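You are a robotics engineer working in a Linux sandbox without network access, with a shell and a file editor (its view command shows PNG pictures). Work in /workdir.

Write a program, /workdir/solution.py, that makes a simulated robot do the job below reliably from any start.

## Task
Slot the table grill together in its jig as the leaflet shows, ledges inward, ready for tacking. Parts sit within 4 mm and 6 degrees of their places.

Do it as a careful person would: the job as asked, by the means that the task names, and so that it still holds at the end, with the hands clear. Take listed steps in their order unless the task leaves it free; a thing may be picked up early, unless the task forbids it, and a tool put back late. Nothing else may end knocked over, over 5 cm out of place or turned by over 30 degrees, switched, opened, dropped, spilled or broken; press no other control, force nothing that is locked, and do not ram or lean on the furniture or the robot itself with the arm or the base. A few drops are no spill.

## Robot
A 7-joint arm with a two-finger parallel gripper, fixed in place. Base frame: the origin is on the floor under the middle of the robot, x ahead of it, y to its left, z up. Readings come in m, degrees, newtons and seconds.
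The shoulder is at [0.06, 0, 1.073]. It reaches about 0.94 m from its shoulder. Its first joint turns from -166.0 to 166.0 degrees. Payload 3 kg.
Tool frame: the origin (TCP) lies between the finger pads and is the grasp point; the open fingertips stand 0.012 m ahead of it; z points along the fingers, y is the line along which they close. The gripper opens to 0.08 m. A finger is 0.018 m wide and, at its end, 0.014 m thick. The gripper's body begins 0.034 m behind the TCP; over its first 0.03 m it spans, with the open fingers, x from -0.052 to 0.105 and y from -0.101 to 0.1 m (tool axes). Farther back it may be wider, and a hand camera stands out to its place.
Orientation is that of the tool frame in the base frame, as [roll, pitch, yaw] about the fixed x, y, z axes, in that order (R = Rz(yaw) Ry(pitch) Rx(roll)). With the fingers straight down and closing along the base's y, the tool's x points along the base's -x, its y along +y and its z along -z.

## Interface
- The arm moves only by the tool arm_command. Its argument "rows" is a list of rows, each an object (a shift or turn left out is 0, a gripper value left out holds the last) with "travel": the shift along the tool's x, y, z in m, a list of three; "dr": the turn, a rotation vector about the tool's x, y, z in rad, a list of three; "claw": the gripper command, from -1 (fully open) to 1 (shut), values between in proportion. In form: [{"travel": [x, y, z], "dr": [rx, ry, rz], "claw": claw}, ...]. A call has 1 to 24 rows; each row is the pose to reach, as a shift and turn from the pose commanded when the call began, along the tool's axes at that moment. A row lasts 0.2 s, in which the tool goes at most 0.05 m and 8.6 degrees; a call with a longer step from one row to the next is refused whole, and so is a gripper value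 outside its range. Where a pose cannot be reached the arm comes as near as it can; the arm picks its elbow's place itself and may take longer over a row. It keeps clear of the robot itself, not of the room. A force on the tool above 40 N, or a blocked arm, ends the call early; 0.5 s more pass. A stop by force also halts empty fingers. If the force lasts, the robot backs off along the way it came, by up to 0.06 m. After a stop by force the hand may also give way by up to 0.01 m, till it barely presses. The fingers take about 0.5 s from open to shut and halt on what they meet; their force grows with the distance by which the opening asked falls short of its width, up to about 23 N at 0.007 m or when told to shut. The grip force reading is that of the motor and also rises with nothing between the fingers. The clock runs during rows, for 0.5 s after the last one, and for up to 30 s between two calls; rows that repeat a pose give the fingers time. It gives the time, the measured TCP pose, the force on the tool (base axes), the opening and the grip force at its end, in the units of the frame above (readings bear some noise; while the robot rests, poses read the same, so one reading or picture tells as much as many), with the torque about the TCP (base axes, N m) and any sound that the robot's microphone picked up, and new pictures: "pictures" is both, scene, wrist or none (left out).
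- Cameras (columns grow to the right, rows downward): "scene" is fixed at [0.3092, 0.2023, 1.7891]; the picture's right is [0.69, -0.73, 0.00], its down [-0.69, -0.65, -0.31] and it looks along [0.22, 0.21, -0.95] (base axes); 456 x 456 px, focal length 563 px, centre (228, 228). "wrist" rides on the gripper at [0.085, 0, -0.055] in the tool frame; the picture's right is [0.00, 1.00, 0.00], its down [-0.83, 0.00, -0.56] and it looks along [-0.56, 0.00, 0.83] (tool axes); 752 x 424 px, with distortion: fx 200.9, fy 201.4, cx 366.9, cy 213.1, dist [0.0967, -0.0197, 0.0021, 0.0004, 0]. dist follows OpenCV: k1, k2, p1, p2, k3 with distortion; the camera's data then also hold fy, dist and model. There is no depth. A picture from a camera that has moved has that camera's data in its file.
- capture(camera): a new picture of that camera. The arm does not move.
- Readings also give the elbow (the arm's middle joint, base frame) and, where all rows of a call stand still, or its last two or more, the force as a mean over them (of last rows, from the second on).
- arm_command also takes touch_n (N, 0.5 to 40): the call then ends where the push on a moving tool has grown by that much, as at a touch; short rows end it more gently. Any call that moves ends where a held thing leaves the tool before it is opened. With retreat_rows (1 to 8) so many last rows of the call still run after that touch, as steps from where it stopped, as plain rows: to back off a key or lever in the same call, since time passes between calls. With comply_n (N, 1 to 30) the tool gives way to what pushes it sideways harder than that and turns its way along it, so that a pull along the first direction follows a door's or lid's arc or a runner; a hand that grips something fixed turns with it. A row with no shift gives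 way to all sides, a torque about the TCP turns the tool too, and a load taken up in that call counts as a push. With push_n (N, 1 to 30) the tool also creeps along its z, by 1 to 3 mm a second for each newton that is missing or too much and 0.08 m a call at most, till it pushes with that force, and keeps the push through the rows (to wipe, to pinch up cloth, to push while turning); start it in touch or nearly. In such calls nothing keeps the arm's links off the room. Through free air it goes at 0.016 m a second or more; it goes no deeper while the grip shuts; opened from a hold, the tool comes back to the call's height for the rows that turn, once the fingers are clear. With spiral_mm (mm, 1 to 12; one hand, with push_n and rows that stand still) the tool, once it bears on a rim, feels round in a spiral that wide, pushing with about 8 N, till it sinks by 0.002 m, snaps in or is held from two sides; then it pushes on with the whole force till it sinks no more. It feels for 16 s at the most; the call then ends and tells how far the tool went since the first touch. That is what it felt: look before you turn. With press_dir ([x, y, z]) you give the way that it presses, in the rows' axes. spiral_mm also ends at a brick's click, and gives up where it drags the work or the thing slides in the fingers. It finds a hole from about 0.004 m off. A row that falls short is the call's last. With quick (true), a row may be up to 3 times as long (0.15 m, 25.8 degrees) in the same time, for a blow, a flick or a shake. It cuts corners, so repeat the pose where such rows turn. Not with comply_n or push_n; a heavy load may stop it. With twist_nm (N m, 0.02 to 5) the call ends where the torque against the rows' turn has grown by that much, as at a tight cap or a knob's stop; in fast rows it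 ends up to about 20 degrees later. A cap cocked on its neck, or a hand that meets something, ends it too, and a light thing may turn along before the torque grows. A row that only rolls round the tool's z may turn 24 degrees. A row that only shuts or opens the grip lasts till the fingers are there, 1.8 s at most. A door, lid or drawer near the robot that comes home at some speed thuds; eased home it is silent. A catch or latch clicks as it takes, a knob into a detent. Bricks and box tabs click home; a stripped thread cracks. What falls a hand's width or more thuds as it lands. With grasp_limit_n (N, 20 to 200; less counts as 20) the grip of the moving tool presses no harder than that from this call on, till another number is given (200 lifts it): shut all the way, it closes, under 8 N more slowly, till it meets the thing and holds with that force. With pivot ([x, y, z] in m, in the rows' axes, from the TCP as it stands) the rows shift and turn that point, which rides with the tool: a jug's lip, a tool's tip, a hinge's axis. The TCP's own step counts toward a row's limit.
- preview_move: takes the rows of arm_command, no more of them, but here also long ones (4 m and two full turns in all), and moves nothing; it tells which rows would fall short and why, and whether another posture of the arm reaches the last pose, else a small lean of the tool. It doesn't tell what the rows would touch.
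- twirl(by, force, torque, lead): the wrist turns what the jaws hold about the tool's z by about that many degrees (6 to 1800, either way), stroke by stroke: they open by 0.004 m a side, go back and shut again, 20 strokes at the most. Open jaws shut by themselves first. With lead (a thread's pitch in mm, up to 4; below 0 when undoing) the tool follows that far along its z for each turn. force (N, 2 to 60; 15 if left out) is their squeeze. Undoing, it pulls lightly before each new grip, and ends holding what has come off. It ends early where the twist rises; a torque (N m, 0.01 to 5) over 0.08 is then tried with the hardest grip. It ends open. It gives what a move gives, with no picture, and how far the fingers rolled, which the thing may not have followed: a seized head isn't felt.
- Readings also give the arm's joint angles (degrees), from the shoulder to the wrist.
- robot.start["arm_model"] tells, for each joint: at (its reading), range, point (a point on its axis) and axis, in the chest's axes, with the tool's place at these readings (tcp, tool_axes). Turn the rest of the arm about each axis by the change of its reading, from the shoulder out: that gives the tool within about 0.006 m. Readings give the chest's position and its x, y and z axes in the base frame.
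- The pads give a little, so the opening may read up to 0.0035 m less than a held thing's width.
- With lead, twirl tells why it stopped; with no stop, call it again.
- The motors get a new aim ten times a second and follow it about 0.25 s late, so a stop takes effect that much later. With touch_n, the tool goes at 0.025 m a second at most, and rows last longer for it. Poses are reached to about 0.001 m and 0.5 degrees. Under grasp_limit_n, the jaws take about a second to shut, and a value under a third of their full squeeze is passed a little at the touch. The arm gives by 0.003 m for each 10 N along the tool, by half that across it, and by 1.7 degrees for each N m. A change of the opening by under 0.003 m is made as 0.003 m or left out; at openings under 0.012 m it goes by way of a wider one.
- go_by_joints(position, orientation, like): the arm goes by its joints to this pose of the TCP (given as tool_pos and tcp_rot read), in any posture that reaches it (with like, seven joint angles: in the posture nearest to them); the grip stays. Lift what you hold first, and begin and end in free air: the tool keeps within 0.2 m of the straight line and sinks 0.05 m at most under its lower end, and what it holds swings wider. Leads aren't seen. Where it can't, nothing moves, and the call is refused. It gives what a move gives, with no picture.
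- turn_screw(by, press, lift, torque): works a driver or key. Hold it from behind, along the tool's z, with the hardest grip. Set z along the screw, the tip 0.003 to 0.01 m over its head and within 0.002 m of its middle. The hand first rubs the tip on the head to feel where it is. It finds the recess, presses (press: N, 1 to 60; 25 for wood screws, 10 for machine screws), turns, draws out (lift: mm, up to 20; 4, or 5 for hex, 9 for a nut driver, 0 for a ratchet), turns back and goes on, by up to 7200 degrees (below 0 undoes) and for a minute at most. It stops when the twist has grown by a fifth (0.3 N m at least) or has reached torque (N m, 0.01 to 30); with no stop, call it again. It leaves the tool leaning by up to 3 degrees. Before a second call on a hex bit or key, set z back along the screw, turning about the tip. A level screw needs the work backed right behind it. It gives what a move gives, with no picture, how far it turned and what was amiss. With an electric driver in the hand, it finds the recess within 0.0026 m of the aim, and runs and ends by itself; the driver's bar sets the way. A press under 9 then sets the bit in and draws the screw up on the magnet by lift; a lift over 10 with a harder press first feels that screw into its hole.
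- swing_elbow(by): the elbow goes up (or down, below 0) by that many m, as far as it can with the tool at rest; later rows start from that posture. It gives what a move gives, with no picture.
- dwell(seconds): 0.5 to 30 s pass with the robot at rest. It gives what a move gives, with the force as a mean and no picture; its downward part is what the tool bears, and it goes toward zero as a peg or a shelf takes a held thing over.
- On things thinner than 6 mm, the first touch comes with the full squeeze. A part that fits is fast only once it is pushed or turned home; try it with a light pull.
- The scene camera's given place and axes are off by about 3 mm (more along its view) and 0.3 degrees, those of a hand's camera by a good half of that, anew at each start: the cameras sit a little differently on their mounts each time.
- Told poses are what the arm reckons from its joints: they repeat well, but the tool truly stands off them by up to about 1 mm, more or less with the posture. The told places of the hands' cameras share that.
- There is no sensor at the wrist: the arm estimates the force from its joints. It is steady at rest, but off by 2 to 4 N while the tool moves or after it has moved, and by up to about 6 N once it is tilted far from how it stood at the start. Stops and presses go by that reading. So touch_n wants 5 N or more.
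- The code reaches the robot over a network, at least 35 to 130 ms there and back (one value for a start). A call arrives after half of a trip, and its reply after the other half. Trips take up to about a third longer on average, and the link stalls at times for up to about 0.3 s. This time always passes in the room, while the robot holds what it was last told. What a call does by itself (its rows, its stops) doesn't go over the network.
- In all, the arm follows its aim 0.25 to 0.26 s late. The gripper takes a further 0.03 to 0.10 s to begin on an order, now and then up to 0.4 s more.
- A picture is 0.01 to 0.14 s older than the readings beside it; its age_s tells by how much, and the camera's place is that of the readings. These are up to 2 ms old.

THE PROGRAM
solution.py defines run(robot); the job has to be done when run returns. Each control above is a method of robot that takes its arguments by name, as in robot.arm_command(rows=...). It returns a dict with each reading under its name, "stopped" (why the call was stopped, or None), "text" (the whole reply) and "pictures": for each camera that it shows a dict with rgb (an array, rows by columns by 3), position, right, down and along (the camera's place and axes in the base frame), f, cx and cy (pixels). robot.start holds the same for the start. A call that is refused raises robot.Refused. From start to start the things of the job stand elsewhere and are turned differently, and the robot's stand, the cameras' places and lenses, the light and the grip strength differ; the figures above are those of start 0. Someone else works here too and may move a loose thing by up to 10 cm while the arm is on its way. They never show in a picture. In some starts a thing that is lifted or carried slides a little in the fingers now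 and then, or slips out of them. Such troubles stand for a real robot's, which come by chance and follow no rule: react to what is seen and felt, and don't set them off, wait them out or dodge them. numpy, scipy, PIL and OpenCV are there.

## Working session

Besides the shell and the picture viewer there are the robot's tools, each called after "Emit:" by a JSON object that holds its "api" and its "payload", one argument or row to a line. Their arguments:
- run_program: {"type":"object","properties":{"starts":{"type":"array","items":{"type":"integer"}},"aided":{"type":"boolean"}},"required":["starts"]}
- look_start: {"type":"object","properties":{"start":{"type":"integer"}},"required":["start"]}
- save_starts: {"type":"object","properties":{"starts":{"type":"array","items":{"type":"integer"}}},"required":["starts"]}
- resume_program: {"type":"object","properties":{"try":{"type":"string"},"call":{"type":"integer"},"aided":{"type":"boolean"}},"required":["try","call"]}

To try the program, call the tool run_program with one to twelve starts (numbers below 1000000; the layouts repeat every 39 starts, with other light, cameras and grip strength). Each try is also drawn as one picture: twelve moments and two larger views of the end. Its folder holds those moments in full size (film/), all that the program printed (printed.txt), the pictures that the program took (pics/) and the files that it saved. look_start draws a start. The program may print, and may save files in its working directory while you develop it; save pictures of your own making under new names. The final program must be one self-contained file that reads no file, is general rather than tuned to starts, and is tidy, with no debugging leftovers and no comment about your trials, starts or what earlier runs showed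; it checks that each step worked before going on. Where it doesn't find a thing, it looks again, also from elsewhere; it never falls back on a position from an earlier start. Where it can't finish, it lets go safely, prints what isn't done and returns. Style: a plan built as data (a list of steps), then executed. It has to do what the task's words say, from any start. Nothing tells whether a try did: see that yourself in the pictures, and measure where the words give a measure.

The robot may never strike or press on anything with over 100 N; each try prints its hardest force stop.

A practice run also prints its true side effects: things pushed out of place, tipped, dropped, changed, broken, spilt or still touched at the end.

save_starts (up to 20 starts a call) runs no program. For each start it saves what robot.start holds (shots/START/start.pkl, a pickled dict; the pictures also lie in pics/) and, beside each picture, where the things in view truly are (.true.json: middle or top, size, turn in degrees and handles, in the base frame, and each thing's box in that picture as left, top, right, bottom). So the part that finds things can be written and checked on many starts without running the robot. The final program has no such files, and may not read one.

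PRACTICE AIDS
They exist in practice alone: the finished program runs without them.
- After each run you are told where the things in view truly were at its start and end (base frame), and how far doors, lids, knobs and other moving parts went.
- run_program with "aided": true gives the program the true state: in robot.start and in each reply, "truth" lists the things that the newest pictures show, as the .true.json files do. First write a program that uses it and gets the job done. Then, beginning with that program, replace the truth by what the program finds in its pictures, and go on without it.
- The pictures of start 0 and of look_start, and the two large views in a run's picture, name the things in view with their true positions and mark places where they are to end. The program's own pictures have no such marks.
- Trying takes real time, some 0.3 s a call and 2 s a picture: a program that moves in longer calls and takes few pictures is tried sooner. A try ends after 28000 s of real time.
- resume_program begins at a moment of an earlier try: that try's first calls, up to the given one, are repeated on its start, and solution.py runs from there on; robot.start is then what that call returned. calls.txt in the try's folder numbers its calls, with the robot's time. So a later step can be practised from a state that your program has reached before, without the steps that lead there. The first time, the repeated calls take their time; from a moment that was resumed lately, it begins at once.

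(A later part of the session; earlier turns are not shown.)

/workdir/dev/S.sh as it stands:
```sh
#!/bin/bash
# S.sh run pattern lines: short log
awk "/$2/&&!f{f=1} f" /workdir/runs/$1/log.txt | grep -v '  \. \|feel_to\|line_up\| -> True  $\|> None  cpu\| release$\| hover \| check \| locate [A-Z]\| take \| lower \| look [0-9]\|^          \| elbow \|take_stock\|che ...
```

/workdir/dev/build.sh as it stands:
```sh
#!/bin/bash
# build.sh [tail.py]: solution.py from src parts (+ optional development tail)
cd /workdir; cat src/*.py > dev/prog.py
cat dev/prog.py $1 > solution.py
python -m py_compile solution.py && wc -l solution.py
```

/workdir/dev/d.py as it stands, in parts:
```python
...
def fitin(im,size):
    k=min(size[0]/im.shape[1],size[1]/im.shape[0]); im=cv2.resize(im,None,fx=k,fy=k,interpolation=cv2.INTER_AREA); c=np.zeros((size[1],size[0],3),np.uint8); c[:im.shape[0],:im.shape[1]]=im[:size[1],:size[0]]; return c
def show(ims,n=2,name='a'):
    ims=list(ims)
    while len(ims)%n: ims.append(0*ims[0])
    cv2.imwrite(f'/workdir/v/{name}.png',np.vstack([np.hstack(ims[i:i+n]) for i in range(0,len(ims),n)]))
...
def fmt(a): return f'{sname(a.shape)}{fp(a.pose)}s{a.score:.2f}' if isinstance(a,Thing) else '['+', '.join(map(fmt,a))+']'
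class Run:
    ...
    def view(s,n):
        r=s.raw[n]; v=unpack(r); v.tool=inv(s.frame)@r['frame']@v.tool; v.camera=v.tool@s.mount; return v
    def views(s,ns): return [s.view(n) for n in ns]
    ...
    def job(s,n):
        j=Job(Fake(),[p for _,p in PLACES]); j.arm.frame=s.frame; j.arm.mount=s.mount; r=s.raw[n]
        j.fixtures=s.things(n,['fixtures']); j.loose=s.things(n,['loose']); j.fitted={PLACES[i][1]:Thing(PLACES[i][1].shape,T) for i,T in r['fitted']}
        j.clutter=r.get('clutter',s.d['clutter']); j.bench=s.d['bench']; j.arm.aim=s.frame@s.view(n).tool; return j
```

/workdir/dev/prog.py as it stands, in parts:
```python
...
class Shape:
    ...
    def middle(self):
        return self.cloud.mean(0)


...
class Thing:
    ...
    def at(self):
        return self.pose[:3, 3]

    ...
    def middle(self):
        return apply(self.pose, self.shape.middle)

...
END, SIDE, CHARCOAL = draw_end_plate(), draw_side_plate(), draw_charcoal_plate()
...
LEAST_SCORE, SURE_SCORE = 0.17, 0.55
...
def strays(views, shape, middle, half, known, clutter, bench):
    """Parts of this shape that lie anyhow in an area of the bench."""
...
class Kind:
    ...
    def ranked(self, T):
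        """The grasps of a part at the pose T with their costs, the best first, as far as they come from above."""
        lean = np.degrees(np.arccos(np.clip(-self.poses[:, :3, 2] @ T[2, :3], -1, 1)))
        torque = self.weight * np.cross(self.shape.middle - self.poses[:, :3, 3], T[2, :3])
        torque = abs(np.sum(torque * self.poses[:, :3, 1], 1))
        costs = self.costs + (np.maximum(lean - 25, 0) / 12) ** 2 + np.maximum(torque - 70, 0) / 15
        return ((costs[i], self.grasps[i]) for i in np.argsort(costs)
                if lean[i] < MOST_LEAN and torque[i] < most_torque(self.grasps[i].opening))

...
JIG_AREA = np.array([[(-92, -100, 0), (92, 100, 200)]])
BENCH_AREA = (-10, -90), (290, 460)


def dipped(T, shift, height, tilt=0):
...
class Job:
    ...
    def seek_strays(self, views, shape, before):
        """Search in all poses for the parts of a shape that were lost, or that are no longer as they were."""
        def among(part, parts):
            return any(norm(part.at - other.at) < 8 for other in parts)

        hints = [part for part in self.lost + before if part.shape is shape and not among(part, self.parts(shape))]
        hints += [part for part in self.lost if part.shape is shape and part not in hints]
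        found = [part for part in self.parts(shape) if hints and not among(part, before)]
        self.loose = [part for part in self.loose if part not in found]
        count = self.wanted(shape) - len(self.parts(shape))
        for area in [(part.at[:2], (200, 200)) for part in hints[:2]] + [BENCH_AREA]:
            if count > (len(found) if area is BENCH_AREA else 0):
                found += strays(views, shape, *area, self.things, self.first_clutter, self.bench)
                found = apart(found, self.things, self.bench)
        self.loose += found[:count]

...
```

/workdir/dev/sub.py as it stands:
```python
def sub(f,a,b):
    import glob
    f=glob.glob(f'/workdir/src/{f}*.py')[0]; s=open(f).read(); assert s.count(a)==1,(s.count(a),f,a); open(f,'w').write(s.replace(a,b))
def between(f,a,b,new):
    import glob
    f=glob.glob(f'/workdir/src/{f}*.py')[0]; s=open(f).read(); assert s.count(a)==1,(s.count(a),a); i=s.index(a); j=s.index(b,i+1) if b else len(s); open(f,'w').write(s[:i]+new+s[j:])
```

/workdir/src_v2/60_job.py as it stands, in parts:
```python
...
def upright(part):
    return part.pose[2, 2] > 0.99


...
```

View /workdir/runs/039_start322/film.png

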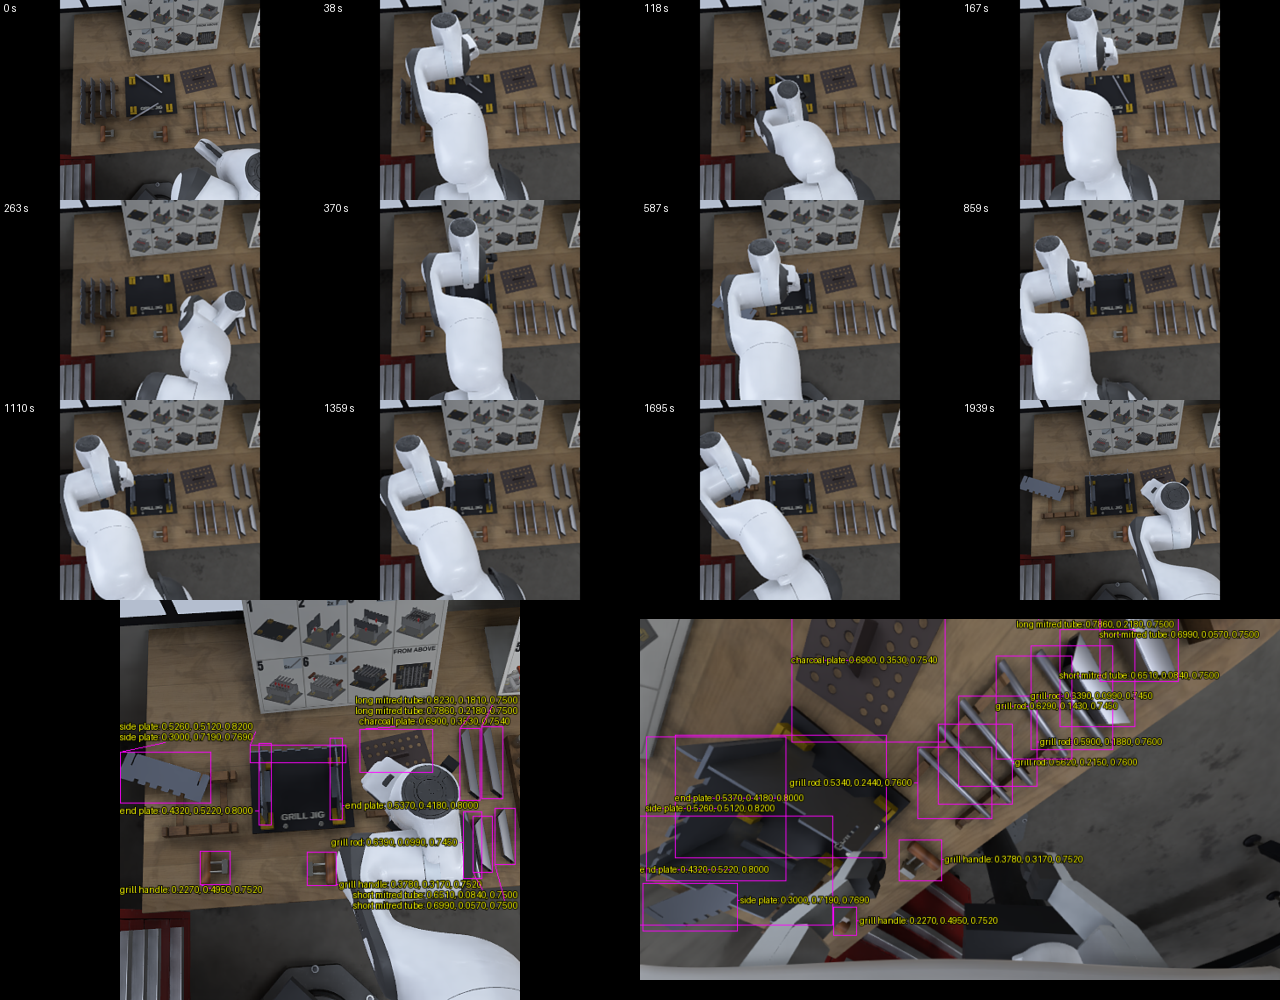

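```bash
cd /workdir/dev; cat > a_.py <<'EOF'
from sub import *
sub('50',"costs = self.costs + (np.maximum(lean - 25, 0) / 12) ** 2 + np.maximum(torque - 70, 0) / 15",
 "costs = self.costs + (np.maximum(lean - 25, 0) / 12) ** 2 + np.interp(torque, (70, 130, 190), (0, 4, 22))")
sub('60',"BENCH_AREA = (-10, -90), (290, 460)\n","BENCH_AREA = (-10, -90), (290, 460)\nSEARCH_AREA = (-30, -60), (310, 490)\n")
sub('60',"for part in hints[:2]] + [BENCH_AREA]:\n            if count > (len(found) if area is BENCH_AREA else 0):","for part in hints[:2]] + [SEARCH_AREA]:\n            if count > (len(found) if area is SEARCH_AREA else 0):")
EOF
python a_.py; ./build.sh; cat > c_.py <<'EOF'
from d import *
r=Run('039_start322'); j=r.job(19); V=r.views(range(4,20)); t=time.time()
for x in strays(V,SIDE,*SEARCH_AREA,j.things,r.raw[19]['first_clutter'],j.bench)[:10]: print(fmt(x),x.middle)
print(time.time()-t, j.bench)
import resource; print(resource.getrusage(0).ru_maxrss)
EOF
python c_.py; python resume.py 038_start322 93
```

```text
2310 solution.py
SIDE(-91.2 -469.0 78.0 | 2.2 -11.0 164.5)s0.00 [ -85.03 -477.34   47.85]
SIDE(-80.6 -483.9 28.5 | 179.6 -1.0 16.3)s0.00 [ -79.97 -474.9    59.09]
SIDE(-83.8 -474.2 38.3 | -179.7 -0.5 41.1)s0.00 [ -83.71 -453.23   62.37]
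SIDE(-78.9 -490.0 0.1 | 179.1 -0.7 13.9)s0.09 [ -78.38 -482.29   31.1 ]
SIDE(-94.8 -490.4 -0.1 | -179.8 0.3 14.1)s0.13 [ -94.94 -482.62   30.8 ]
SIDE(-81.2 -431.1 87.9 | -179.1 0.9 -140.0)s0.00 [ -80.41 -451.61   63.46]
SIDE(-59.2 -430.1 76.8 | -0.9 1.7 132.8)s0.00 [ -60.2  -453.5    55.16]
SIDE(-66.6 -486.1 22.4 | -175.4 16.1 16.6)s0.00 [ -75.78 -477.7    51.83]
SIDE(-77.1 -465.4 91.4 | 179.5 -1.6 -163.7)s0.00 [ -78.02 -474.3    60.74]
SIDE(-78.5 -466.2 88.6 | -179.7 1.3 -163.8)s0.00 [ -77.71 -475.13   57.94]
22.020386457443237 [[-250.  -550.5]
 [-250.   360. ]
 [ 279.5  360. ]
 [ 279.5 -550.5]]
490124
2411 solution.py
038_start322 call ['280', '674.6', 's', 'arm_command'] ['fit', 'take', 'locate']
```

Emit:
{"api": "resume_program", "payload": {
  "try": "038_start322",
  "call": 280
}}

```text
start 322: the program ran to its end; ended at 1382 s after 294 calls; force stops 0; side effects: none; picture: runs/040_start322/film.png
truly, at the start (base frame, m): end plate middle [0.322, 0.604, 0.798], turned 45.0 degrees; side plate middle [0.26, 0.666, 0.778], turned 45.0 degrees; grill handle middle [0.227, 0.495, 0.752], turned 133.0 degrees; end plate middle [0.353, 0.573, 0.798], turned 45.0 degrees; side plate middle [0.291, 0.636, 0.778], turned 45.0 degrees; grill handle middle [0.378, 0.317, 0.752], turned -46.0 degrees; charcoal plate middle [0.69, 0.353, 0.754], turned 145.0 degrees; grill rod middle [0.517, 0.511, 0.756], turned -84.0 degrees; grill rod middle [0.534, 0.244, 0.76], turned 45.0 degrees; grill rod middle [0.405, 0.437, 0.758], turned 163.0 degrees; grill rod middle [0.639, 0.099, 0.745], turned 48.0 degrees; grill rod middle [0.629, 0.143, 0.745], turned 45.0 degrees; short mitred tube middle [0.651, 0.084, 0.75], turned 46.0 degrees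; short mitred tube middle [0.699, 0.057, 0.75], turned 45.0 degrees; locating peg middle [0.721, -0.007, 0.772], turned -45.0 degrees
truly, at the end (base frame, m): end plate middle [0.432, 0.522, 0.8], turned -135.0 degrees; side plate middle [0.442, 0.427, 0.82], turned 135.0 degrees; grill handle middle [0.558, 0.396, 0.84], turned -45.0 degrees; end plate middle [0.537, 0.418, 0.8], turned 45.0 degrees; side plate middle [0.527, 0.512, 0.82], turned 135.0 degrees; grill handle middle [0.41, 0.544, 0.84], turned 135.0 degrees; charcoal plate middle [0.485, 0.47, 0.807], turned -45.0 degrees; grill rod middle [0.484, 0.47, 0.849], turned -135.0 degrees; grill rod middle [0.524, 0.43, 0.849], turned 45.0 degrees; grill rod middle [0.504, 0.45, 0.849], turned 45.0 degrees; grill rod middle [0.445, 0.51, 0.849], turned 45.0 degrees; grill rod middle [0.465, 0.49, 0.849], turned 44.0 degrees; leaflet middle [0.782, 0.595, 0.873], turned -43.0 degrees; long mitred tube middle [0.786, 0.218, 0.75], turned 45.0 degrees; short mitred tube middle [0.651, 0.084, 0.75], turned 46.0 degrees
fit the near side plate: the part slipped out of the fingers
fit the near side plate: the part slipped out of the fingers
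The grill is slotted together.
time 1381.8 cpu 202 views 80 calls 294
```

```bash
cd /workdir/dev; cat > c_.py <<'EOF'
from d import *
r=Run('039_start322'); j=r.job(19); V=r.views(range(4,20)); 
for area in (((-30,190),(310,240)),((50,155),(260,260))):
    t=time.time()
    for x in sorted(strays(V,SIDE,*area,j.things,r.raw[19]['first_clutter'],j.bench),key=lambda x:-x.score)[:3]: print(fmt(x),x.middle)
    print(time.time()-t)
show([fitin(r.view(n).rgb[:,:,::-1],(700,400)) for n in (5,15)])
EOF
python c_.py; dev=..; cd ..; dev/S.sh 040_start322 'plan_push' 22
```

```text
SIDE(76.0 294.2 30.6 | 68.7 0.0 -90.0)s0.70 [ 46.26 305.83  30.57]
SIDE(76.0 294.2 30.6 | 68.7 0.0 -90.0)s0.70 [ 46.25 305.82  30.58]
SIDE(75.7 294.1 39.7 | -111.0 3.8 97.2)s0.35 [ 46.25 305.76  35.71]
24.842882871627808
SIDE(76.0 294.2 30.6 | 68.7 0.0 -90.0)s0.70 [ 46.26 305.83  30.57]
SIDE(76.0 294.3 30.6 | -111.3 -0.0 90.0)s0.70 [ 46.28 305.89  30.57]
SIDE(75.7 294.5 36.0 | -111.0 3.5 90.3)s0.33 [ 45.94 306.02  35.84]
26.178004264831543
679 push SIDE(10 236 6 | -97 0 90)s0.69 (-15 311 20 | -90 0 180) [ 0. 50. 0.] True
715 pick SIDE(9 281 8 | -98 -3 90)s0.69 G(-46 14 32 | -160 0 90) o80 w65 a0 c15.5
729 put -> False 
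729 set_down (87 0 114 | -90 0 90) SIDE(87 0 114 | -90 0 90)s0.00 12 3
745 STOP r 5: the held thing left the tool tool(-15 333 71 | 81 23 -0) F [0.7, -0.2, 0.2] gap 0 []
745 set_down !! Slipped the part slipped out of the fingers
745 lay_aside !! Slipped the part slipped out of the fingers
799 strays SIDE [ 10 281.9] [SIDE(4 287 8 | -91 -3 89)s0.79, SIDE(4 287 8 | 88 3 -89)s0.79]
837 pick SIDE(4 287 8 | -91 -3 90)s0.79 G(-42 9 32 | 180 0 90) o80 w65 a0 c9.6
854 put -> False 
854 set_down (87 0 114 | -90 0 90) SIDE(87 0 114 | -90 0 90)s0.00 12 3
896 pick SIDE(87 0 115 | -90 0 90)s0.00 G(-14 2 51 | 180 0 45) o30 w3 a45 c10.3
911 set_down (-20 203 6 | 180 0 0) SIDE(-20 203 6 | 180 0 0)s0.00 35 15
935 pick SIDE(-20 202 6 | 0 0 -0)s0.00 G(0 0 44 | 0 0 0) o16 w3 a0 c0.0
945 STOP r 6: the held thing left the tool tool(-23 191 92 | 13 0 0) F [-0.5, -0.6, 0.7] gap 0 []
1000 strays SIDE [-22 191.8] [SIDE(-20 203 6 | 0 0 0)s0.68, SIDE(-20 202 71 | -180 0 180)s0.45]
1038 pick SIDE(-21 202 6 | 0 0 0)s0.69 G(0 0 44 | 0 0 0) o16 w3 a0 c0.0
1058 read_grip -> None SIDE(0 0 44 | 180 0 180)s0.00 
1084 pick CHARCOAL(62 -228 0 | 99 0 0)s0.70 G(0 0 30 | 0 0 0) o22 w4 a0 c0.0
1103 read_grip -> None CHARCOAL(0 0 30 | 179 0 180)s0.54 
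1139 pick ROD(-124 -194 19 | 0 0 -0)s1.00 G(0 0 7 | 0 0 0) o22 w9 a0 c1.1
1150 put ROD(0 -56 109 | 0 0 0)s0.00 10 None
```

```bash
cd /workdir/dev; cat > a_.py <<'EOF'
from sub import *
sub('60',"SEARCH_AREA = (-30, -60), (310, 490)\n","SEARCH_AREAS = [((-30, y), (310, 240)) for y in (190, -60, -310)]\n")
sub('60','''        for area in [(part.at[:2], (200, 200)) for part in hints[:2]] + [SEARCH_AREA]:
            if count > (len(found) if area is SEARCH_AREA else 0):
''','''        areas = [(part.middle[:2], (220, 220)) for part in hints[:2]]
        for index, area in enumerate(areas + SEARCH_AREAS):
            if count > (sum(part.score > SURE_SCORE or upright(part) for part in found) if index >= len(areas) else 0):
''')
EOF
python a_.py; ./build.sh dev/t_log.py; sed -n '/def seek_strays/,/def viewpoint/p' ../src/60_job.py
```

```text
2402 solution.py
    def seek_strays(self, views, shape, before):
        """Search in all poses for the parts of a shape that were lost, or that are no longer as they were."""
        def among(part, parts):
            return any(norm(part.at - other.at) < 8 for other in parts)

        hints = [part for part in self.lost + before if part.shape is shape and not among(part, self.parts(shape))]
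        hints += [part for part in self.lost if part.shape is shape and part not in hints]
        found = [part for part in self.parts(shape) if hints and not among(part, before)]
        self.loose = [part for part in self.loose if part not in found]
        count = self.wanted(shape) - len(self.parts(shape))
        areas = [(part.middle[:2], (220, 220)) for part in hints[:2]]
        for index, area in enumerate(areas + SEARCH_AREAS):
            if count > (sum(part.score > SURE_SCORE or upright(part) for part in found) if index >= len(areas) else 0):
                found += strays(views, shape, *area, self.things, self.first_clutter, self.bench)
                found = apart(found, self.things, self.bench)
        self.loose += found[:count]

    def viewpoint(self, thing, aside, room, height, earlier):
```

Emit:
{"api": "run_program", "payload": {
  "starts": [347,367,376,378,379,380,381,382,383,384]
}}

```text
start 347: the program ran to its end; ended at 752 s after 330 calls; force stops 0; side effects: none; picture: runs/041_start347/film.png
truly, at the start (base frame, m): end plate middle [0.287, 0.568, 0.798], turned 45.0 degrees; side plate middle [0.225, 0.631, 0.778], turned 45.0 degrees; grill handle middle [0.214, 0.44, 0.752], turned 16.0 degrees; end plate middle [0.318, 0.538, 0.798], turned 45.0 degrees; side plate middle [0.255, 0.6, 0.778], turned 45.0 degrees; grill handle middle [0.295, 0.33, 0.752], turned -74.0 degrees; charcoal plate middle [0.627, 0.297, 0.754], turned -35.0 degrees; grill rod middle [0.36, 0.546, 0.745], turned -144.0 degrees; grill rod middle [0.443, 0.117, 0.745], turned 137.0 degrees; grill rod middle [0.416, 0.232, 0.745], turned -140.0 degrees; grill rod middle [0.491, 0.436, 0.753], turned -56.0 degrees;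 grill rod middle [0.723, 0.209, 0.745], turned 40.0 degrees; short mitred tube middle [0.627, 0.059, 0.75], turned 45.0 degrees
truly, at the end (base frame, m): end plate middle [0.397, 0.487, 0.8], turned -135.0 degrees; side plate middle [0.407, 0.393, 0.82], turned 135.0 degrees; grill handle middle [0.523, 0.361, 0.84], turned -45.0 degrees; end plate middle [0.502, 0.383, 0.8], turned 45.0 degrees; side plate middle [0.491, 0.477, 0.82], turned 135.0 degrees; grill handle middle [0.375, 0.509, 0.84], turned 135.0 degrees; charcoal plate middle [0.449, 0.436, 0.807], turned -45.0 degrees; grill rod middle [0.469, 0.415, 0.849], turned -135.0 degrees; grill rod middle [0.43, 0.455, 0.849], turned 45.0 degrees; grill rod middle [0.409, 0.474, 0.849], turned 45.0 degrees; grill rod middle [0.489, 0.395, 0.849], turned -135.0 degrees; grill rod middle [0.449, 0.435, 0.849], turned 45.0 degrees; leaflet middle [0.676, 0.654, 0.873], turned -40.0 degrees; long mitred tube middle [0.751, 0.182, 0.75], turned 45.0 degrees; short mitred tube middle [0.627, 0.059, 0.75], turned 45.0 degrees
The grill is slotted together.
time 751.7 cpu 163 views 77 calls 329

start 367: the program ran to its end; ended at 677 s after 300 calls; force stops 2, the hardest at 40 N; side effects: none; picture: runs/041_start367/film.png
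truly, at the start (base frame, m): end plate middle [0.181, 0.533, 0.798], turned 45.0 degrees; side plate middle [0.119, 0.595, 0.778], turned 45.0 degrees; grill handle middle [0.105, 0.4, 0.752], turned 155.0 degrees; end plate middle [0.211, 0.503, 0.798], turned 45.0 degrees; side plate middle [0.149, 0.565, 0.778], turned 45.0 degrees; grill handle middle [0.244, 0.236, 0.752], turned 42.0 degrees; charcoal plate middle [0.547, 0.331, 0.754], turned -129.0 degrees; grill rod middle [0.336, 0.416, 0.753], turned -15.0 degrees; grill rod middle [0.295, 0.322, 0.753], turned -66.0 degrees; grill rod middle [0.421, 0.145, 0.76], turned 45.0 degrees; grill rod middle [0.425, 0.206, 0.759], turned 40.0 degrees; grill rod middle [0.55, 0.08, 0.745], turned -8.0 degrees; leaflet middle [0.418, 0.631, 0.873], turned -43.0 degrees
truly, at the end (base frame, m): end plate middle [0.29, 0.452, 0.801], turned -135.0 degrees; side plate middle [0.3, 0.357, 0.82], turned 135.0 degrees; grill handle middle [0.417, 0.325, 0.84], turned -45.0 degrees; end plate middle [0.395, 0.347, 0.8], turned 45.0 degrees; side plate middle [0.385, 0.442, 0.82], turned 135.0 degrees; grill handle middle [0.269, 0.474, 0.84], turned 135.0 degrees; charcoal plate middle [0.344, 0.401, 0.807], turned -45.0 degrees; grill rod middle [0.343, 0.399, 0.849], turned -135.0 degrees; grill rod middle [0.363, 0.379, 0.849], turned -135.0 degrees; grill rod middle [0.383, 0.359, 0.849], turned 45.0 degrees; grill rod middle [0.304, 0.439, 0.849], turned -135.0 degrees; grill rod middle [0.323, 0.419, 0.849], turned -135.0 degrees; leaflet middle [0.418, 0.631, 0.873], turned -43.0 degrees; long mitred tube middle [0.639, 0.157, 0.75], turned 50.0 degrees; short mitred tube middle [0.526, 0.023, 0.75],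 turned 50.0 degrees; long mitred tube middle [0.679, 0.123, 0.75], turned 50.0 degrees
The grill is slotted together.
time 677.0 cpu 144 views 73 calls 299

start 376: the program ran to its end; ended at 779 s after 351 calls; force stops 0; side effects: none; picture: runs/041_start376/film.png
truly, at the start (base frame, m): end plate middle [0.181, 0.675, 0.798], turned 45.0 degrees; side plate middle [0.119, 0.737, 0.778], turned 45.0 degrees; grill handle middle [0.136, 0.492, 0.752], turned 1.0 degrees; end plate middle [0.211, 0.644, 0.798], turned 45.0 degrees; side plate middle [0.149, 0.706, 0.778], turned 45.0 degrees; grill handle middle [0.374, 0.35, 0.752], turned -48.0 degrees; charcoal plate middle [0.589, 0.469, 0.754], turned -43.0 degrees; grill rod middle [0.41, 0.555, 0.753], turned -104.0 degrees; grill rod middle [0.327, 0.279, 0.745], turned 136.0 degrees; grill rod middle [0.626, 0.344, 0.745], turned -143.0 degrees; grill rod middle [0.264, 0.443, 0.751], turned 48.0 degrees; grill rod middle [0.466, 0.175, 0.745], turned -136.0 degrees
truly, at the end (base frame, m): end plate middle [0.29, 0.593, 0.8], turned -135.0 degrees; side plate middle [0.301, 0.498, 0.82], turned 135.0 degrees; grill handle middle [0.417, 0.467, 0.84], turned -45.0 degrees; end plate middle [0.395, 0.488, 0.8], turned 45.0 degrees; side plate middle [0.385, 0.583, 0.82], turned 135.0 degrees; grill handle middle [0.269, 0.615, 0.84], turned 135.0 degrees; charcoal plate middle [0.343, 0.541, 0.807], turned -45.0 degrees; grill rod middle [0.364, 0.521, 0.849], turned 45.0 degrees; grill rod middle [0.303, 0.58, 0.849], turned -135.0 degrees; grill rod middle [0.383, 0.501, 0.849], turned 45.0 degrees; grill rod middle [0.343, 0.541, 0.849], turned 45.0 degrees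; grill rod middle [0.323, 0.56, 0.849], turned -135.0 degrees; leaflet middle [0.553, 0.776, 0.873], turned -45.0 degrees; long mitred tube middle [0.645, 0.288, 0.75], turned 45.0 degrees; short mitred tube middle [0.489, 0.156, 0.75], turned 24.0 degrees
fit rod 2: the part slipped out of the fingers
The grill is slotted together.
time 779.1 cpu 168 views 95 calls 350

start 378: the program ran to its end; ended at 656 s after 286 calls; force stops 0; side effects: none; picture: runs/041_start378/film.png
truly, at the start (base frame, m): end plate middle [0.605, 0.099, 0.798], turned 0.0 degrees; side plate middle [0.605, 0.187, 0.778], turned 0.0 degrees; grill handle middle [0.424, -0.078, 0.752], turned 73.0 degrees; end plate middle [0.605, 0.056, 0.798], turned 0.0 degrees; side plate middle [0.605, 0.144, 0.778], turned 0.0 degrees; grill handle middle [0.459, -0.207, 0.752], turned 61.0 degrees; charcoal plate middle [0.695, -0.346, 0.754], turned -152.0 degrees; grill rod middle [0.693, -0.143, 0.753], turned 42.0 degrees; grill rod middle [0.5, -0.305, 0.76], turned 0.0 degrees; grill rod middle [0.5, -0.345, 0.76], turned 0.0 degrees; grill rod middle [0.644, -0.246, 0.745], turned 174.0 degrees; grill rod middle [0.582, -0.461, 0.745], turned -6.0 degrees; short mitred tube middle [0.485, -0.502, 0.75], turned 0.0 degrees; short mitred tube middle [0.485, -0.554, 0.75], turned 0.0 degrees; locating peg middle [0.455, -0.615, 0.772], turned -90.0 degrees; locating peg middle [0.503, -0.615, 0.772], turned -90.0 degrees
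truly, at the end (base frame, m): end plate middle [0.625, -0.036, 0.8], turned -180.0 degrees; side plate middle [0.565, -0.11, 0.82], turned 90.0 degrees; grill handle middle [0.625, -0.005, 0.84], turned 90.0 degrees; end plate middle [0.625, -0.184, 0.8], turned 0.0 degrees; side plate middle [0.684, -0.11, 0.82], turned 90.0 degrees; grill handle middle [0.625, -0.215, 0.84], turned -90.0 degrees; charcoal plate middle [0.625, -0.11, 0.807], turned -90.0 degrees; grill rod middle [0.624, -0.166, 0.849], turned 0.0 degrees; grill rod middle [0.625, -0.138, 0.849], turned 0.0 degrees; grill rod middle [0.625, -0.11, 0.849], turned 0.0 degrees; grill rod middle [0.625, -0.082, 0.849], turned 0.0 degrees; grill rod middle [0.625, -0.054, 0.849], turned 0.0 degrees; leaflet middle [0.944, -0.113, 0.873], turned -86.0 degrees; long mitred tube middle [0.66, -0.502, 0.75], turned 0.0 degrees; short mitred tube middle [0.485, -0.502, 0.75], turned 0.0 degrees
The grill is slotted together.
time 655.6 cpu 126 views 73 calls 285

start 379: the program ran to its end; ended at 816 s after 325 calls; force stops 0; side effects: none; picture: runs/041_start379/film.png
truly, at the start (base frame, m): end plate middle [0.655, 0.099, 0.798], turned 0.0 degrees; side plate middle [0.655, 0.187, 0.778], turned 0.0 degrees; grill handle middle [0.496, -0.01, 0.752], turned 77.0 degrees; end plate middle [0.655, 0.056, 0.798], turned 0.0 degrees; side plate middle [0.655, 0.144, 0.778], turned 0.0 degrees; grill handle middle [0.524, -0.112, 0.752], turned -167.0 degrees; charcoal plate middle [0.761, -0.308, 0.754], turned -160.0 degrees; grill rod middle [0.561, -0.242, 0.745], turned -74.0 degrees; grill rod middle [0.787, -0.043, 0.745], turned 97.0 degrees; grill rod middle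 [0.533, -0.472, 0.745], turned 165.0 degrees; grill rod middle [0.508, -0.343, 0.759], turned -177.0 degrees; grill rod middle [0.55, -0.425, 0.76], turned 0.0 degrees
truly, at the end (base frame, m): end plate middle [0.675, -0.036, 0.8], turned -180.0 degrees; side plate middle [0.615, -0.11, 0.82], turned 90.0 degrees; grill handle middle [0.674, -0.215, 0.84], turned -90.0 degrees; end plate middle [0.675, -0.184, 0.8], turned 0.0 degrees; side plate middle [0.735, -0.11, 0.82], turned 90.0 degrees; grill handle middle [0.675, -0.005, 0.84], turned 90.0 degrees; charcoal plate middle [0.674, -0.11, 0.807], turned 90.0 degrees; grill rod middle [0.675, -0.083, 0.849], turned -180.0 degrees; grill rod middle [0.674, -0.167, 0.849], turned -180.0 degrees; grill rod middle [0.675, -0.054, 0.849], turned -180.0 degrees; grill rod middle [0.674, -0.11, 0.849], turned -180.0 degrees; grill rod middle [0.675, -0.138, 0.849], turned 0.0 degrees; leaflet middle [0.918, 0.013, 0.873], turned -86.0 degrees; long mitred tube middle [0.686, -0.505, 0.75], turned 0.0 degrees; short mitred tube middle [0.511, -0.504, 0.75], turned 0.0 degrees
The grill is slotted together.
time 815.7 cpu 271 views 80 calls 324

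start 380: the program ran to its end; ended at 891 s after 369 calls; force stops 0; side effects: none; picture: runs/041_start380/film.png
truly, at the start (base frame, m): end plate middle [0.705, 0.099, 0.798], turned 0.0 degrees; side plate middle [0.705, 0.187, 0.778], turned 0.0 degrees; grill handle middle [0.568, -0.076, 0.752], turned 169.0 degrees; end plate middle [0.705, 0.056, 0.798], turned 0.0 degrees; side plate middle [0.705, 0.144, 0.778], turned 0.0 degrees; grill handle middle [0.545, -0.199, 0.752], turned -14.0 degrees; charcoal plate middle [0.796, -0.362, 0.754], turned 50.0 degrees; grill rod middle [0.848, -0.169, 0.745], turned 106.0 degrees; grill rod middle [0.744, -0.104, 0.753], turned -71.0 degrees; grill rod middle [0.6, -0.345, 0.76], turned 0.0 degrees; grill rod middle [0.6, -0.385, 0.76], turned 0.0 degrees; grill rod middle [0.6, -0.425, 0.76], turned 0.0 degrees
truly, at the end (base frame, m): end plate middle [0.725, -0.036, 0.801], turned 180.0 degrees; side plate middle [0.665, -0.11, 0.82], turned 90.0 degrees; grill handle middle [0.725, -0.215, 0.84], turned -90.0 degrees; end plate middle [0.725, -0.184, 0.801], turned 0.0 degrees; side plate middle [0.785, -0.11, 0.82], turned 90.0 degrees; grill handle middle [0.725, -0.005, 0.84], turned 90.0 degrees; charcoal plate middle [0.725, -0.11, 0.807], turned 90.0 degrees; grill rod middle [0.725, -0.167, 0.849], turned 0.0 degrees; grill rod middle [0.725, -0.138, 0.849], turned -180.0 degrees; grill rod middle [0.724, -0.111, 0.849], turned 0.0 degrees; grill rod middle [0.725, -0.054, 0.849], turned 180.0 degrees; grill rod middle [0.725, -0.083, 0.849], turned 0.0 degrees; leaflet middle [1.015, -0.218, 0.873], turned -86.0 degrees; long mitred tube middle [0.76, -0.502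, 0.75], turned 0.0 degrees; short mitred tube middle [0.585, -0.502, 0.75], turned 0.0 degrees
fit rod 4: the part slipped out of the fingers
The grill is slotted together.
time 891.1 cpu 210 views 99 calls 368

start 381: the program ran to its end; ended at 1116 s after 583 calls; force stops 0; side effects: none; picture: runs/041_start381/film.png
truly, at the start (base frame, m): end plate middle [0.358, 0.568, 0.798], turned 45.0 degrees; side plate middle [0.296, 0.631, 0.778], turned 45.0 degrees; grill handle middle [0.33, 0.372, 0.752], turned -37.0 degrees; end plate middle [0.388, 0.538, 0.798], turned 45.0 degrees; side plate middle [0.326, 0.6, 0.778], turned 45.0 degrees; grill handle middle [0.437, 0.278, 0.752], turned -106.0 degrees; charcoal plate middle [0.767, 0.305, 0.754], turned 165.0 degrees; grill rod middle [0.524, 0.247, 0.745], turned 43.0 degrees; grill rod middle [0.552, 0.435, 0.753], turned -77.0 degrees; grill rod middle [0.598, 0.18, 0.76], turned 45.0 degrees; grill rod middle [0.626, 0.152, 0.76], turned 45.0 degrees; grill rod middle [0.674, 0.142, 0.756], turned 48.0 degrees
truly, at the end (base frame, m): end plate middle [0.467, 0.487, 0.801], turned -135.0 degrees; side plate middle [0.477, 0.392, 0.82], turned 135.0 degrees; grill handle middle [0.445, 0.509, 0.84], turned 135.0 degrees; end plate middle [0.572, 0.382, 0.801], turned 45.0 degrees; side plate middle [0.562, 0.477, 0.82], turned 135.0 degrees; grill handle middle [0.594, 0.36, 0.84], turned -45.0 degrees; charcoal plate middle [0.52, 0.433, 0.807], turned -45.0 degrees; grill rod middle [0.521, 0.435, 0.849], turned 45.0 degrees; grill rod middle [0.501, 0.455, 0.849], turned 45.0 degrees; grill rod middle [0.481, 0.475, 0.849], turned -135.0 degrees; grill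 rod middle [0.561, 0.396, 0.849], turned 45.0 degrees; grill rod middle [0.54, 0.415, 0.849], turned 45.0 degrees; leaflet middle [0.814, 0.615, 0.873], turned -46.0 degrees; long mitred tube middle [0.822, 0.182, 0.75], turned 45.0 degrees; short mitred tube middle [0.698, 0.059, 0.75], turned 45.0 degrees
The grill is slotted together.
time 1116.1 cpu 179 views 128 calls 582

start 382: the program ran to its end; ended at 623 s after 289 calls; force stops 0; side effects: none; picture: runs/041_start382/film.png
truly, at the start (base frame, m): end plate middle [0.555, 0.049, 0.798], turned 0.0 degrees; side plate middle [0.555, 0.137, 0.778], turned 0.0 degrees; grill handle middle [0.444, -0.066, 0.752], turned 130.0 degrees; end plate middle [0.555, 0.006, 0.798], turned 0.0 degrees; side plate middle [0.555, 0.094, 0.778], turned 0.0 degrees; grill handle middle [0.415, -0.213, 0.752], turned 161.0 degrees; charcoal plate middle [0.658, -0.419, 0.754], turned 153.0 degrees; grill rod middle [0.654, -0.27, 0.753], turned -4.0 degrees; grill rod middle [0.334, -0.368, 0.745], turned -87.0 degrees; grill rod middle [0.45, -0.395, 0.76], turned 0.0 degrees; grill rod middle [0.45, -0.435, 0.76], turned 0.0 degrees; grill rod middle [0.466, -0.505, 0.745], turned 12.0 degrees
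truly, at the end (base frame, m): end plate middle [0.575, -0.086, 0.801], turned 180.0 degrees; side plate middle [0.515, -0.16, 0.82], turned 90.0 degrees; grill handle middle [0.575, -0.055, 0.84], turned 90.0 degrees; end plate middle [0.575, -0.234, 0.8], turned 0.0 degrees; side plate middle [0.635, -0.16, 0.82], turned 90.0 degrees; grill handle middle [0.575, -0.265, 0.84], turned -90.0 degrees; charcoal plate middle [0.575, -0.159, 0.807], turned 90.0 degrees; grill rod middle [0.575, -0.216, 0.849], turned 180.0 degrees; grill rod middle [0.576, -0.104, 0.849], turned 0.0 degrees; grill rod middle [0.574, -0.188, 0.849], turned 0.0 degrees; grill rod middle [0.575, -0.16, 0.849], turned 0.0 degrees; grill rod middle [0.575, -0.132, 0.849], turned 0.0 degrees; leaflet middle [0.9, -0.139, 0.873], turned -89.0 degrees; long mitred tube middle [0.61, -0.552, 0.75], turned 0.0 degrees; short mitred tube middle [0.435, -0.552, 0.75], turned 0.0 degrees
The grill is slotted together.
time 623.0 cpu 123 views 74 calls 288

start 383: the program ran to its end; ended at 672 s after 313 calls; force stops 0; side effects: none; picture: runs/041_start383/film.png
truly, at the start (base frame, m): end plate middle [0.181, 0.533, 0.798], turned 45.0 degrees; side plate middle [0.119, 0.595, 0.778], turned 45.0 degrees; grill handle middle [0.119, 0.41, 0.752], turned -130.0 degrees; end plate middle [0.211, 0.503, 0.798], turned 45.0 degrees; side plate middle [0.149, 0.565, 0.778], turned 45.0 degrees; grill handle middle [0.256, 0.237, 0.752], turned 164.0 degrees; charcoal plate middle [0.583, 0.294, 0.754], turned 136.0 degrees; grill rod middle [0.327, 0.459, 0.753], turned 48.0 degrees; grill rod middle [0.511, 0.222, 0.745], turned 154.0 degrees; grill rod middle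 [0.421, 0.145, 0.76], turned 45.0 degrees; grill rod middle [0.392, 0.354, 0.753], turned 9.0 degrees; grill rod middle [0.477, 0.088, 0.76], turned 45.0 degrees
truly, at the end (base frame, m): end plate middle [0.29, 0.452, 0.8], turned -135.0 degrees; side plate middle [0.3, 0.357, 0.82], turned 135.0 degrees; grill handle middle [0.416, 0.325, 0.84], turned -45.0 degrees; end plate middle [0.395, 0.347, 0.8], turned 45.0 degrees; side plate middle [0.385, 0.442, 0.82], turned 135.0 degrees; grill handle middle [0.269, 0.474, 0.84], turned 135.0 degrees; charcoal plate middle [0.342, 0.4, 0.807], turned 135.0 degrees; grill rod middle [0.323, 0.419, 0.849], turned -135.0 degrees; grill rod middle [0.383, 0.36, 0.849], turned 45.0 degrees; grill rod middle [0.303, 0.439, 0.849], turned 45.0 degrees; grill rod middle [0.343, 0.399, 0.849], turned 45.0 degrees; grill rod middle [0.363, 0.379, 0.849], turned 45.0 degrees; leaflet middle [0.508, 0.634, 0.873], turned -41.0 degrees; long mitred tube middle [0.645, 0.147, 0.75], turned 45.0 degrees; short mitred tube middle [0.521, 0.023, 0.75], turned 45.0 degrees
The grill is slotted together.
time 672.1 cpu 132 views 75 calls 312

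start 384: the program ran to its end; ended at 863 s after 446 calls; force stops 1, the hardest at 40 N; side effects: none; picture: runs/041_start384/film.png
truly, at the start (base frame, m): end plate middle [0.605, 0.099, 0.798], turned 0.0 degrees; side plate middle [0.605, 0.187, 0.778], turned 0.0 degrees; grill handle middle [0.416, -0.008, 0.752], turned -46.0 degrees; end plate middle [0.605, 0.056, 0.798], turned 0.0 degrees; side plate middle [0.605, 0.144, 0.778], turned 0.0 degrees; grill handle middle [0.449, -0.135, 0.752], turned 162.0 degrees; charcoal plate middle [0.701, -0.336, 0.754], turned -73.0 degrees; grill rod middle [0.617, -0.091, 0.753], turned 1.0 degrees; grill rod middle [0.62, -0.141, 0.753], turned -15.0 degrees; grill rod middle [0.5, -0.345, 0.76], turned 0.0 degrees; grill rod middle [0.5, -0.385, 0.76], turned 0.0 degrees; grill rod middle [0.501, -0.456, 0.745], turned 3.0 degrees
truly, at the end (base frame, m): end plate middle [0.625, -0.036, 0.8], turned 180.0 degrees; side plate middle [0.565, -0.11, 0.82], turned 90.0 degrees; grill handle middle [0.626, -0.005, 0.84], turned 90.0 degrees; end plate middle [0.625, -0.184, 0.8], turned 0.0 degrees; side plate middle [0.685, -0.11, 0.82], turned 90.0 degrees; grill handle middle [0.625, -0.215, 0.84], turned -90.0 degrees; charcoal plate middle [0.626, -0.11, 0.807], turned -90.0 degrees; grill rod middle [0.625, -0.138, 0.849], turned 0.0 degrees; grill rod middle [0.625, -0.166, 0.849], turned 180.0 degrees; grill rod middle [0.625, -0.11, 0.849], turned 0.0 degrees; grill rod middle [0.626, -0.082, 0.849], turned 0.0 degrees; grill rod middle [0.626, -0.054, 0.849], turned 0.0 degrees; leaflet middle [0.939, -0.068, 0.873], turned -94.0 degrees; long mitred tube middle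 [0.66, -0.502, 0.75], turned 0.0 degrees; short mitred tube middle [0.485, -0.502, 0.75], turned 0.0 degrees
fit the right end plate: the end plate would not go down
fit the charcoal plate: the part slipped out of the fingers
The grill is slotted together.
time 862.6 cpu 152 views 96 calls 445
```

```bash
cd /workdir; ls runs/041_start381; echo; dev/S.sh 041_start381 'clear_jig' 70 | grep -v "read_grip\|put ROD" | cut -c1-130 | head -60
```

```text
calls.txt
film
film.png
log.txt
pics
printed.txt
solution.py
views.pkl

73 clear_jig
109 pick ROD(26 -22 12 | 58 0 0)s0.96 G(0 0 9 | 0 0 0) o22 w9 a0 c2.8
145 pick END(-20 160 6 | 0 0 -0)s0.47 G(0 0 84 | 0 0 0) o16 w3 a0 c0.0
152 put END(0 -80 8 | 0 0 0)s0.00 14 None
182 pick END(-20 203 6 | 0 0 -0)s0.43 G(0 0 84 | 180 0 0) o16 w3 a0 c0.1
198 put END(0 80 8 | 180 0 0)s0.00 14 None
230 pick SIDE(-20 254 6 | 0 0 -0)s0.38 G(0 0 44 | 0 0 0) o16 w3 a0 c0.0
317 pick SIDE(-20 297 6 | 0 0 -0)s0.48 G(0 0 44 | 0 0 0) o16 w3 a0 c0.0
365 pick CHARCOAL(82 -264 -1 | 119 0 -0)s0.62 G(0 0 30 | 0 0 0) o22 w4 a0 c0.0
419 pick ROD(-125 -195 19 | 0 0 0)s0.00 G(0 0 7 | 0 0 0) o22 w9 a0 c1.1
452 pick ROD(-125 -234 19 | 0 0 -0)s1.00 G(0 0 2 | 0 0 3) o22 w9 a0 c0.6
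484 pick ROD(-125 -274 19 | 0 0 -0)s1.00 G(0 0 2 | 0 0 3) o22 w9 a0 c0.6
514 pick ROD(-100 -315 17 | 2 -9 0)s1.00 G(0 0 2 | 0 0 3) o22 w9 a0 c0.6
545 pick ROD(-130 -134 6 | 178 1 0)s0.99 G(0 0 7 | 180 0 0) o22 w9 a0 c1.2
579 pick HANDLE(-148 -39 0 | -150 0 0)s0.35 G(19 0 14 | 180 0 0) o40 w25 a0 c0.1
588 put HANDLE(0 -80 89 | -90 0 0)s0.00 24 None
612 pick HANDLE(-180 112 0 | -81 0 0)s0.45 G(19 0 14 | 0 -10 0) o40 w25 a0 c0.7
627 put HANDLE(0 80 89 | 90 0 0)s0.00 24 None
672 put -> False 
672 set_down (-200 0 0 | 90 0 0) HANDLE(-200 0 0 | 90 0 0)s0.00 12 3
692 pick HANDLE(-200 0 0 | 90 0 0)s0.00 G(19 0 14 | 0 -10 0) o40 w25 a0 c0.7
700 put HANDLE(0 80 89 | 90 0 0)s0.00 24 None
750 inspect ROD(0 -56 109 | 0 0 0)s0.00 [v74, v75] -> ROD(4 -55 108 | 0 0 0)s0.92 NO 
752 inspect ROD(0 -56 109 | 0 0 0)s0.00 [v76] -> ROD(3 -55 109 | 0 0 0)s0.92 NO 
756 inspect ROD(0 -56 109 | 0 0 0)s0.00 [v76, v77, v78] -> ROD(3 -55 109 | 0 1 0)s0.93 NO 
756 inspect ROD(0 -28 109 | 0 0 0)s0.00 [v74, v75] -> ROD(4 -27 108 | 0 0 -0)s0.91 NO 
758 inspect ROD(0 -28 109 | 0 0 0)s0.00 [v79] -> ROD(4 -27 109 | 0 0 0)s0.88 NO 
762 inspect ROD(0 -28 109 | 0 0 0)s0.00 [v79, v80, v81] -> ROD(4 -27 108 | 0 0 0)s0.90 NO 
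762 inspect ROD(0 0 109 | 0 0 0)s0.00 [v74, v75] -> ROD(3 0 108 | 0 0 0)s0.86 NO 
764 inspect ROD(0 0 109 | 0 0 0)s0.00 [v82] -> ROD(3 0 109 | 0 0 0)s0.89 NO 
768 inspect ROD(0 0 109 | 0 0 0)s0.00 [v82, v83, v84] -> ROD(3 0 108 | 0 1 0)s0.89 NO 
768 inspect ROD(0 28 109 | 0 0 0)s0.00 [v74, v75] -> ROD(4 28 108 | 0 0 0)s0.86 NO 
771 inspect ROD(0 28 109 | 0 0 0)s0.00 [v85] -> ROD(4 28 109 | 0 0 0)s0.87 NO 
775 inspect ROD(0 28 109 | 0 0 0)s0.00 [v85, v86, v87] -> ROD(4 28 108 | 0 0 0)s0.88 NO 
775 inspect ROD(0 56 109 | 0 0 0)s0.00 [v74, v75] -> ROD(4 56 107 | 0 0 0)s0.72 NO 
777 inspect ROD(0 56 109 | 0 0 0)s0.00 [v88] -> ROD(4 56 109 | 0 0 0)s0.90 NO 
781 inspect ROD(0 56 109 | 0 0 0)s0.00 [v88, v89, v90] -> ROD(4 55 109 | 0 1 -0)s0.90 NO 
784 inspect ROD(0 -56 109 | 0 0 0)s0.00 [v91] -> ROD(4 -55 109 | 0 0 -0)s0.95 NO 
788 inspect ROD(0 -56 109 | 0 0 0)s0.00 [v91, v92, v93] -> ROD(3 -55 108 | 0 1 0)s0.94 NO 
794 pick ROD(3 -56 108 | 0 0 0)s0.93 G(24 0 5 | 180 0 0) o13 w9 a0 c4.4
842 pick ROD(0 56 108 | 0 0 0)s0.90 G(36 0 5 | 0 0 0) o13 w9 a0 c5.1
861 put -> False 
861 put -> False 
```

```bash
cd /workdir; for s in 367 384; do echo == $s; grep -B6 -A3 "passed its limit" runs/041_start$s/log.txt | sed 's/(the readings are from after the stop)//' | cut -c1-175; done; dev/S.sh 041_start384 'pick END' 12
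```

```text
== 367
 600.6 c261       . 6 tool(-118.0 189.7 144.4 | 0.2 -0.2 0.2) F [-0.5, 0.1, 0.4] gap 79.8 0.1N J [76, 4, 5, 146, 0, 29, 37]
 601.4 c262    look 64 tool(-118.3 190.1 144.4 | 0.2 -0.3 0.2) gap 79.8
 601.4 c262   pick HANDLE(-159.7 145.9 0.0 | 109.9 0.0 -0.1)s0.41 G(19.5 0.0 14.5 | 0.0 10.0 0.0) o40 w25 a0 c0.7
 607.7 c263       . 23 tool(-166.3 163.6 45.5 | 109.7 10.1 -0.5) F [-1.2, 0.3, 0.0] gap 39.8 0.1N J [80, 16, 1, 150, -33, 18, -41]
 608.5 c264       . 1 tool(-166.5 163.7 46.3 | 109.7 10.1 -0.5) F [-1.7, -0.3, -0.2] gap 39.8 0.0N J [80, 15, 1, 150, -33, 18, -41]
 610.9 c265       . 9 tool(-166.1 164.1 15.1 | 109.7 10.1 -0.5) F [1.1, -0.6, 2.8] gap 39.8 0.0N J [82, 22, -1, 148, -38, 14, -36]
 611.7 c266       STOP stopped in row 1: the force on the tool passed its limit at 40 N  tool(-168.5 163.0 15.0 | 110.0 10.2 0.1) F [-2.3, -2.3, 3.5] gap 33.9 []
 612.9 c267       . 2 tool(-168.6 162.9 15.0 | 110.0 10.2 -0.0) F [-1.8, -0.8, 0.2] gap 24.9 37.0N J [81, 21, -1, 148, -38, 15, -37]
 612.9 c267  put HANDLE(0.0 -80.0 89.0 | -90.0 0.0 0.0)s0.00 24 None
 612.9 c267   hover HANDLE(0.0 -80.0 89.0 | -90.0 0.0 0.0)s0.00 24
--
 638.6 c277       . 15 tool(-178.2 9.0 145.0 | -2.7 -0.2 0.1) F [-0.4, 0.3, 0.4] gap 79.8 0.1N J [71, -17, -12, 170, -8, 26, 25]
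 639.4 c278    look 67 tool(-178.1 8.9 144.9 | -2.8 -0.2 0.1) gap 79.8
 641.4 c279       . 6 tool(-134.2 -95.3 144.7 | -2.8 -0.1 0.2) F [-1.4, -0.1, 1.1] gap 79.8 0.2N J [63, -12, -22, 165, -10, 26, 7]
 642.2 c280    look 68 tool(-134.2 -95.0 144.8 | -2.8 -0.2 0.1) gap 79.8
 642.2 c280   pick HANDLE(-209.6 -44.2 -0.0 | -3.1 -0.0 -0.1)s0.52 G(19.5 0.0 14.5 | 0.0 10.0 0.0) o40 w25 a0 c0.7
 645.9 c281       . 11 tool(-189.8 -44.9 45.6 | -3.0 9.9 0.0) F [-0.6, -1.4, 2.1] gap 39.8 0.1N J [72, 7, -16, 166, 16, 16, -2]
 648.5 c282       STOP stopped in row 9: the force on the tool passed its limit at 40 N  tool(-189.8 -45.0 15.8 | -3.0 9.8 0.0) F [-1.1, -1.7, 1.7] gap 39.8 []
 649.7 c283       . 2 tool(-189.8 -44.9 14.9 | -3.0 9.8 0.0) F [-2.0, -2.4, 1.6] gap 24.9 37.0N J [66, 15, -8, 164, 26, 11, -10]
 649.7 c283  put HANDLE(0.0 80.0 89.0 | 90.0 0.0 0.0)s0.00 24 None
 649.7 c283   hover HANDLE(0.0 80.0 89.0 | 90.0 0.0 0.0)s0.00 24
== 384
 819.5 c425    look 91 tool(-247.0 59.5 143.9 | 134.9 0.4 -0.2) gap 79.5
 819.5 c425   pick HANDLE(-226.7 119.7 -0.1 | -45.5 0.1 -0.1)s0.48 G(19.5 0.0 14.5 | 0.0 10.0 0.0) o40 w25 a0 c0.7
 826.2 c426       . 24 tool(-219.4 99.0 133.9 | -22.4 7.9 3.4) F [0.4, -0.3, 1.1] gap 40.5 0.1N J [-7, -7, 4, 161, 11, 33, 9]
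 828.6 c427       . 9 tool(-214.5 104.8 45.6 | -45.2 9.8 -0.1) F [0.6, 0.0, 0.7] gap 40.5 0.0N J [-8, 11, 7, 158, 17, 17, 27]
 829.4 c428       . 1 tool(-212.9 105.4 45.5 | -45.2 9.8 -0.1) F [0.9, 0.2, 0.4] gap 40.5 0.1N J [-8, 11, 7, 158, 17, 18, 27]
 831.8 c429       . 9 tool(-213.0 105.3 14.7 | -45.2 9.8 0.0) F [0.1, 0.2, 3.0] gap 40.5 0.1N J [-9, 18, 8, 156, 18, 12, 25]
 832.6 c430       STOP stopped in row 1: the force on the tool passed its limit at 40 N  tool(-213.2 105.2 14.8 | -45.2 9.8 -0.1) F [-0.7, -0.3, 2.2] gap 29.7 []
 833.8 c431       . 2 tool(-213.1 105.4 14.7 | -45.2 9.9 -0.1) F [-0.2, 0.2, 2.4] gap 24.9 38.0N J [-9, 18, 8, 156, 18, 12, 25]
 833.8 c431  put HANDLE(0.0 80.0 89.0 | 90.0 0.0 0.0)s0.00 24 None
 833.8 c431   hover HANDLE(0.0 80.0 89.0 | 90.0 0.0 0.0)s0.00 24
183 pick END(-20 159 6 | 0 0 -0)s0.52 G(0 0 84 | 0 0 0) o16 w3 a0 c0.0
191 put END(0 -80 8 | 0 0 0)s0.00 14 None
196 read_grip -> None END(1 0 82 | -180 -2 -180)s0.00 
228 read_grip -> None END(11 0 81 | -180 -4 -180)s0.00 
260 read_grip -> None END(11 0 81 | -180 -4 -180)s0.00 
292 set_down (-20 160 6 | 0 0 0) END(-20 160 6 | 0 0 0)s0.00 35 15
310 pick END(-18 159 6 | 0 0 -0)s0.00 G(0 0 84 | 0 0 0) o16 w3 a0 c0.0
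320 put END(0 -80 8 | 0 0 0)s0.00 14 None
324 read_grip -> None END(0 0 84 | -180 0 -180)s0.00 
342 pick END(-20 202 7 | 0 0 -0)s0.40 G(0 0 84 | 180 0 0) o16 w3 a0 c0.1
356 put END(0 80 8 | 180 0 0)s0.00 14 None
365 read_grip -> None END(0 0 84 | 0 0 180)s0.00 
```

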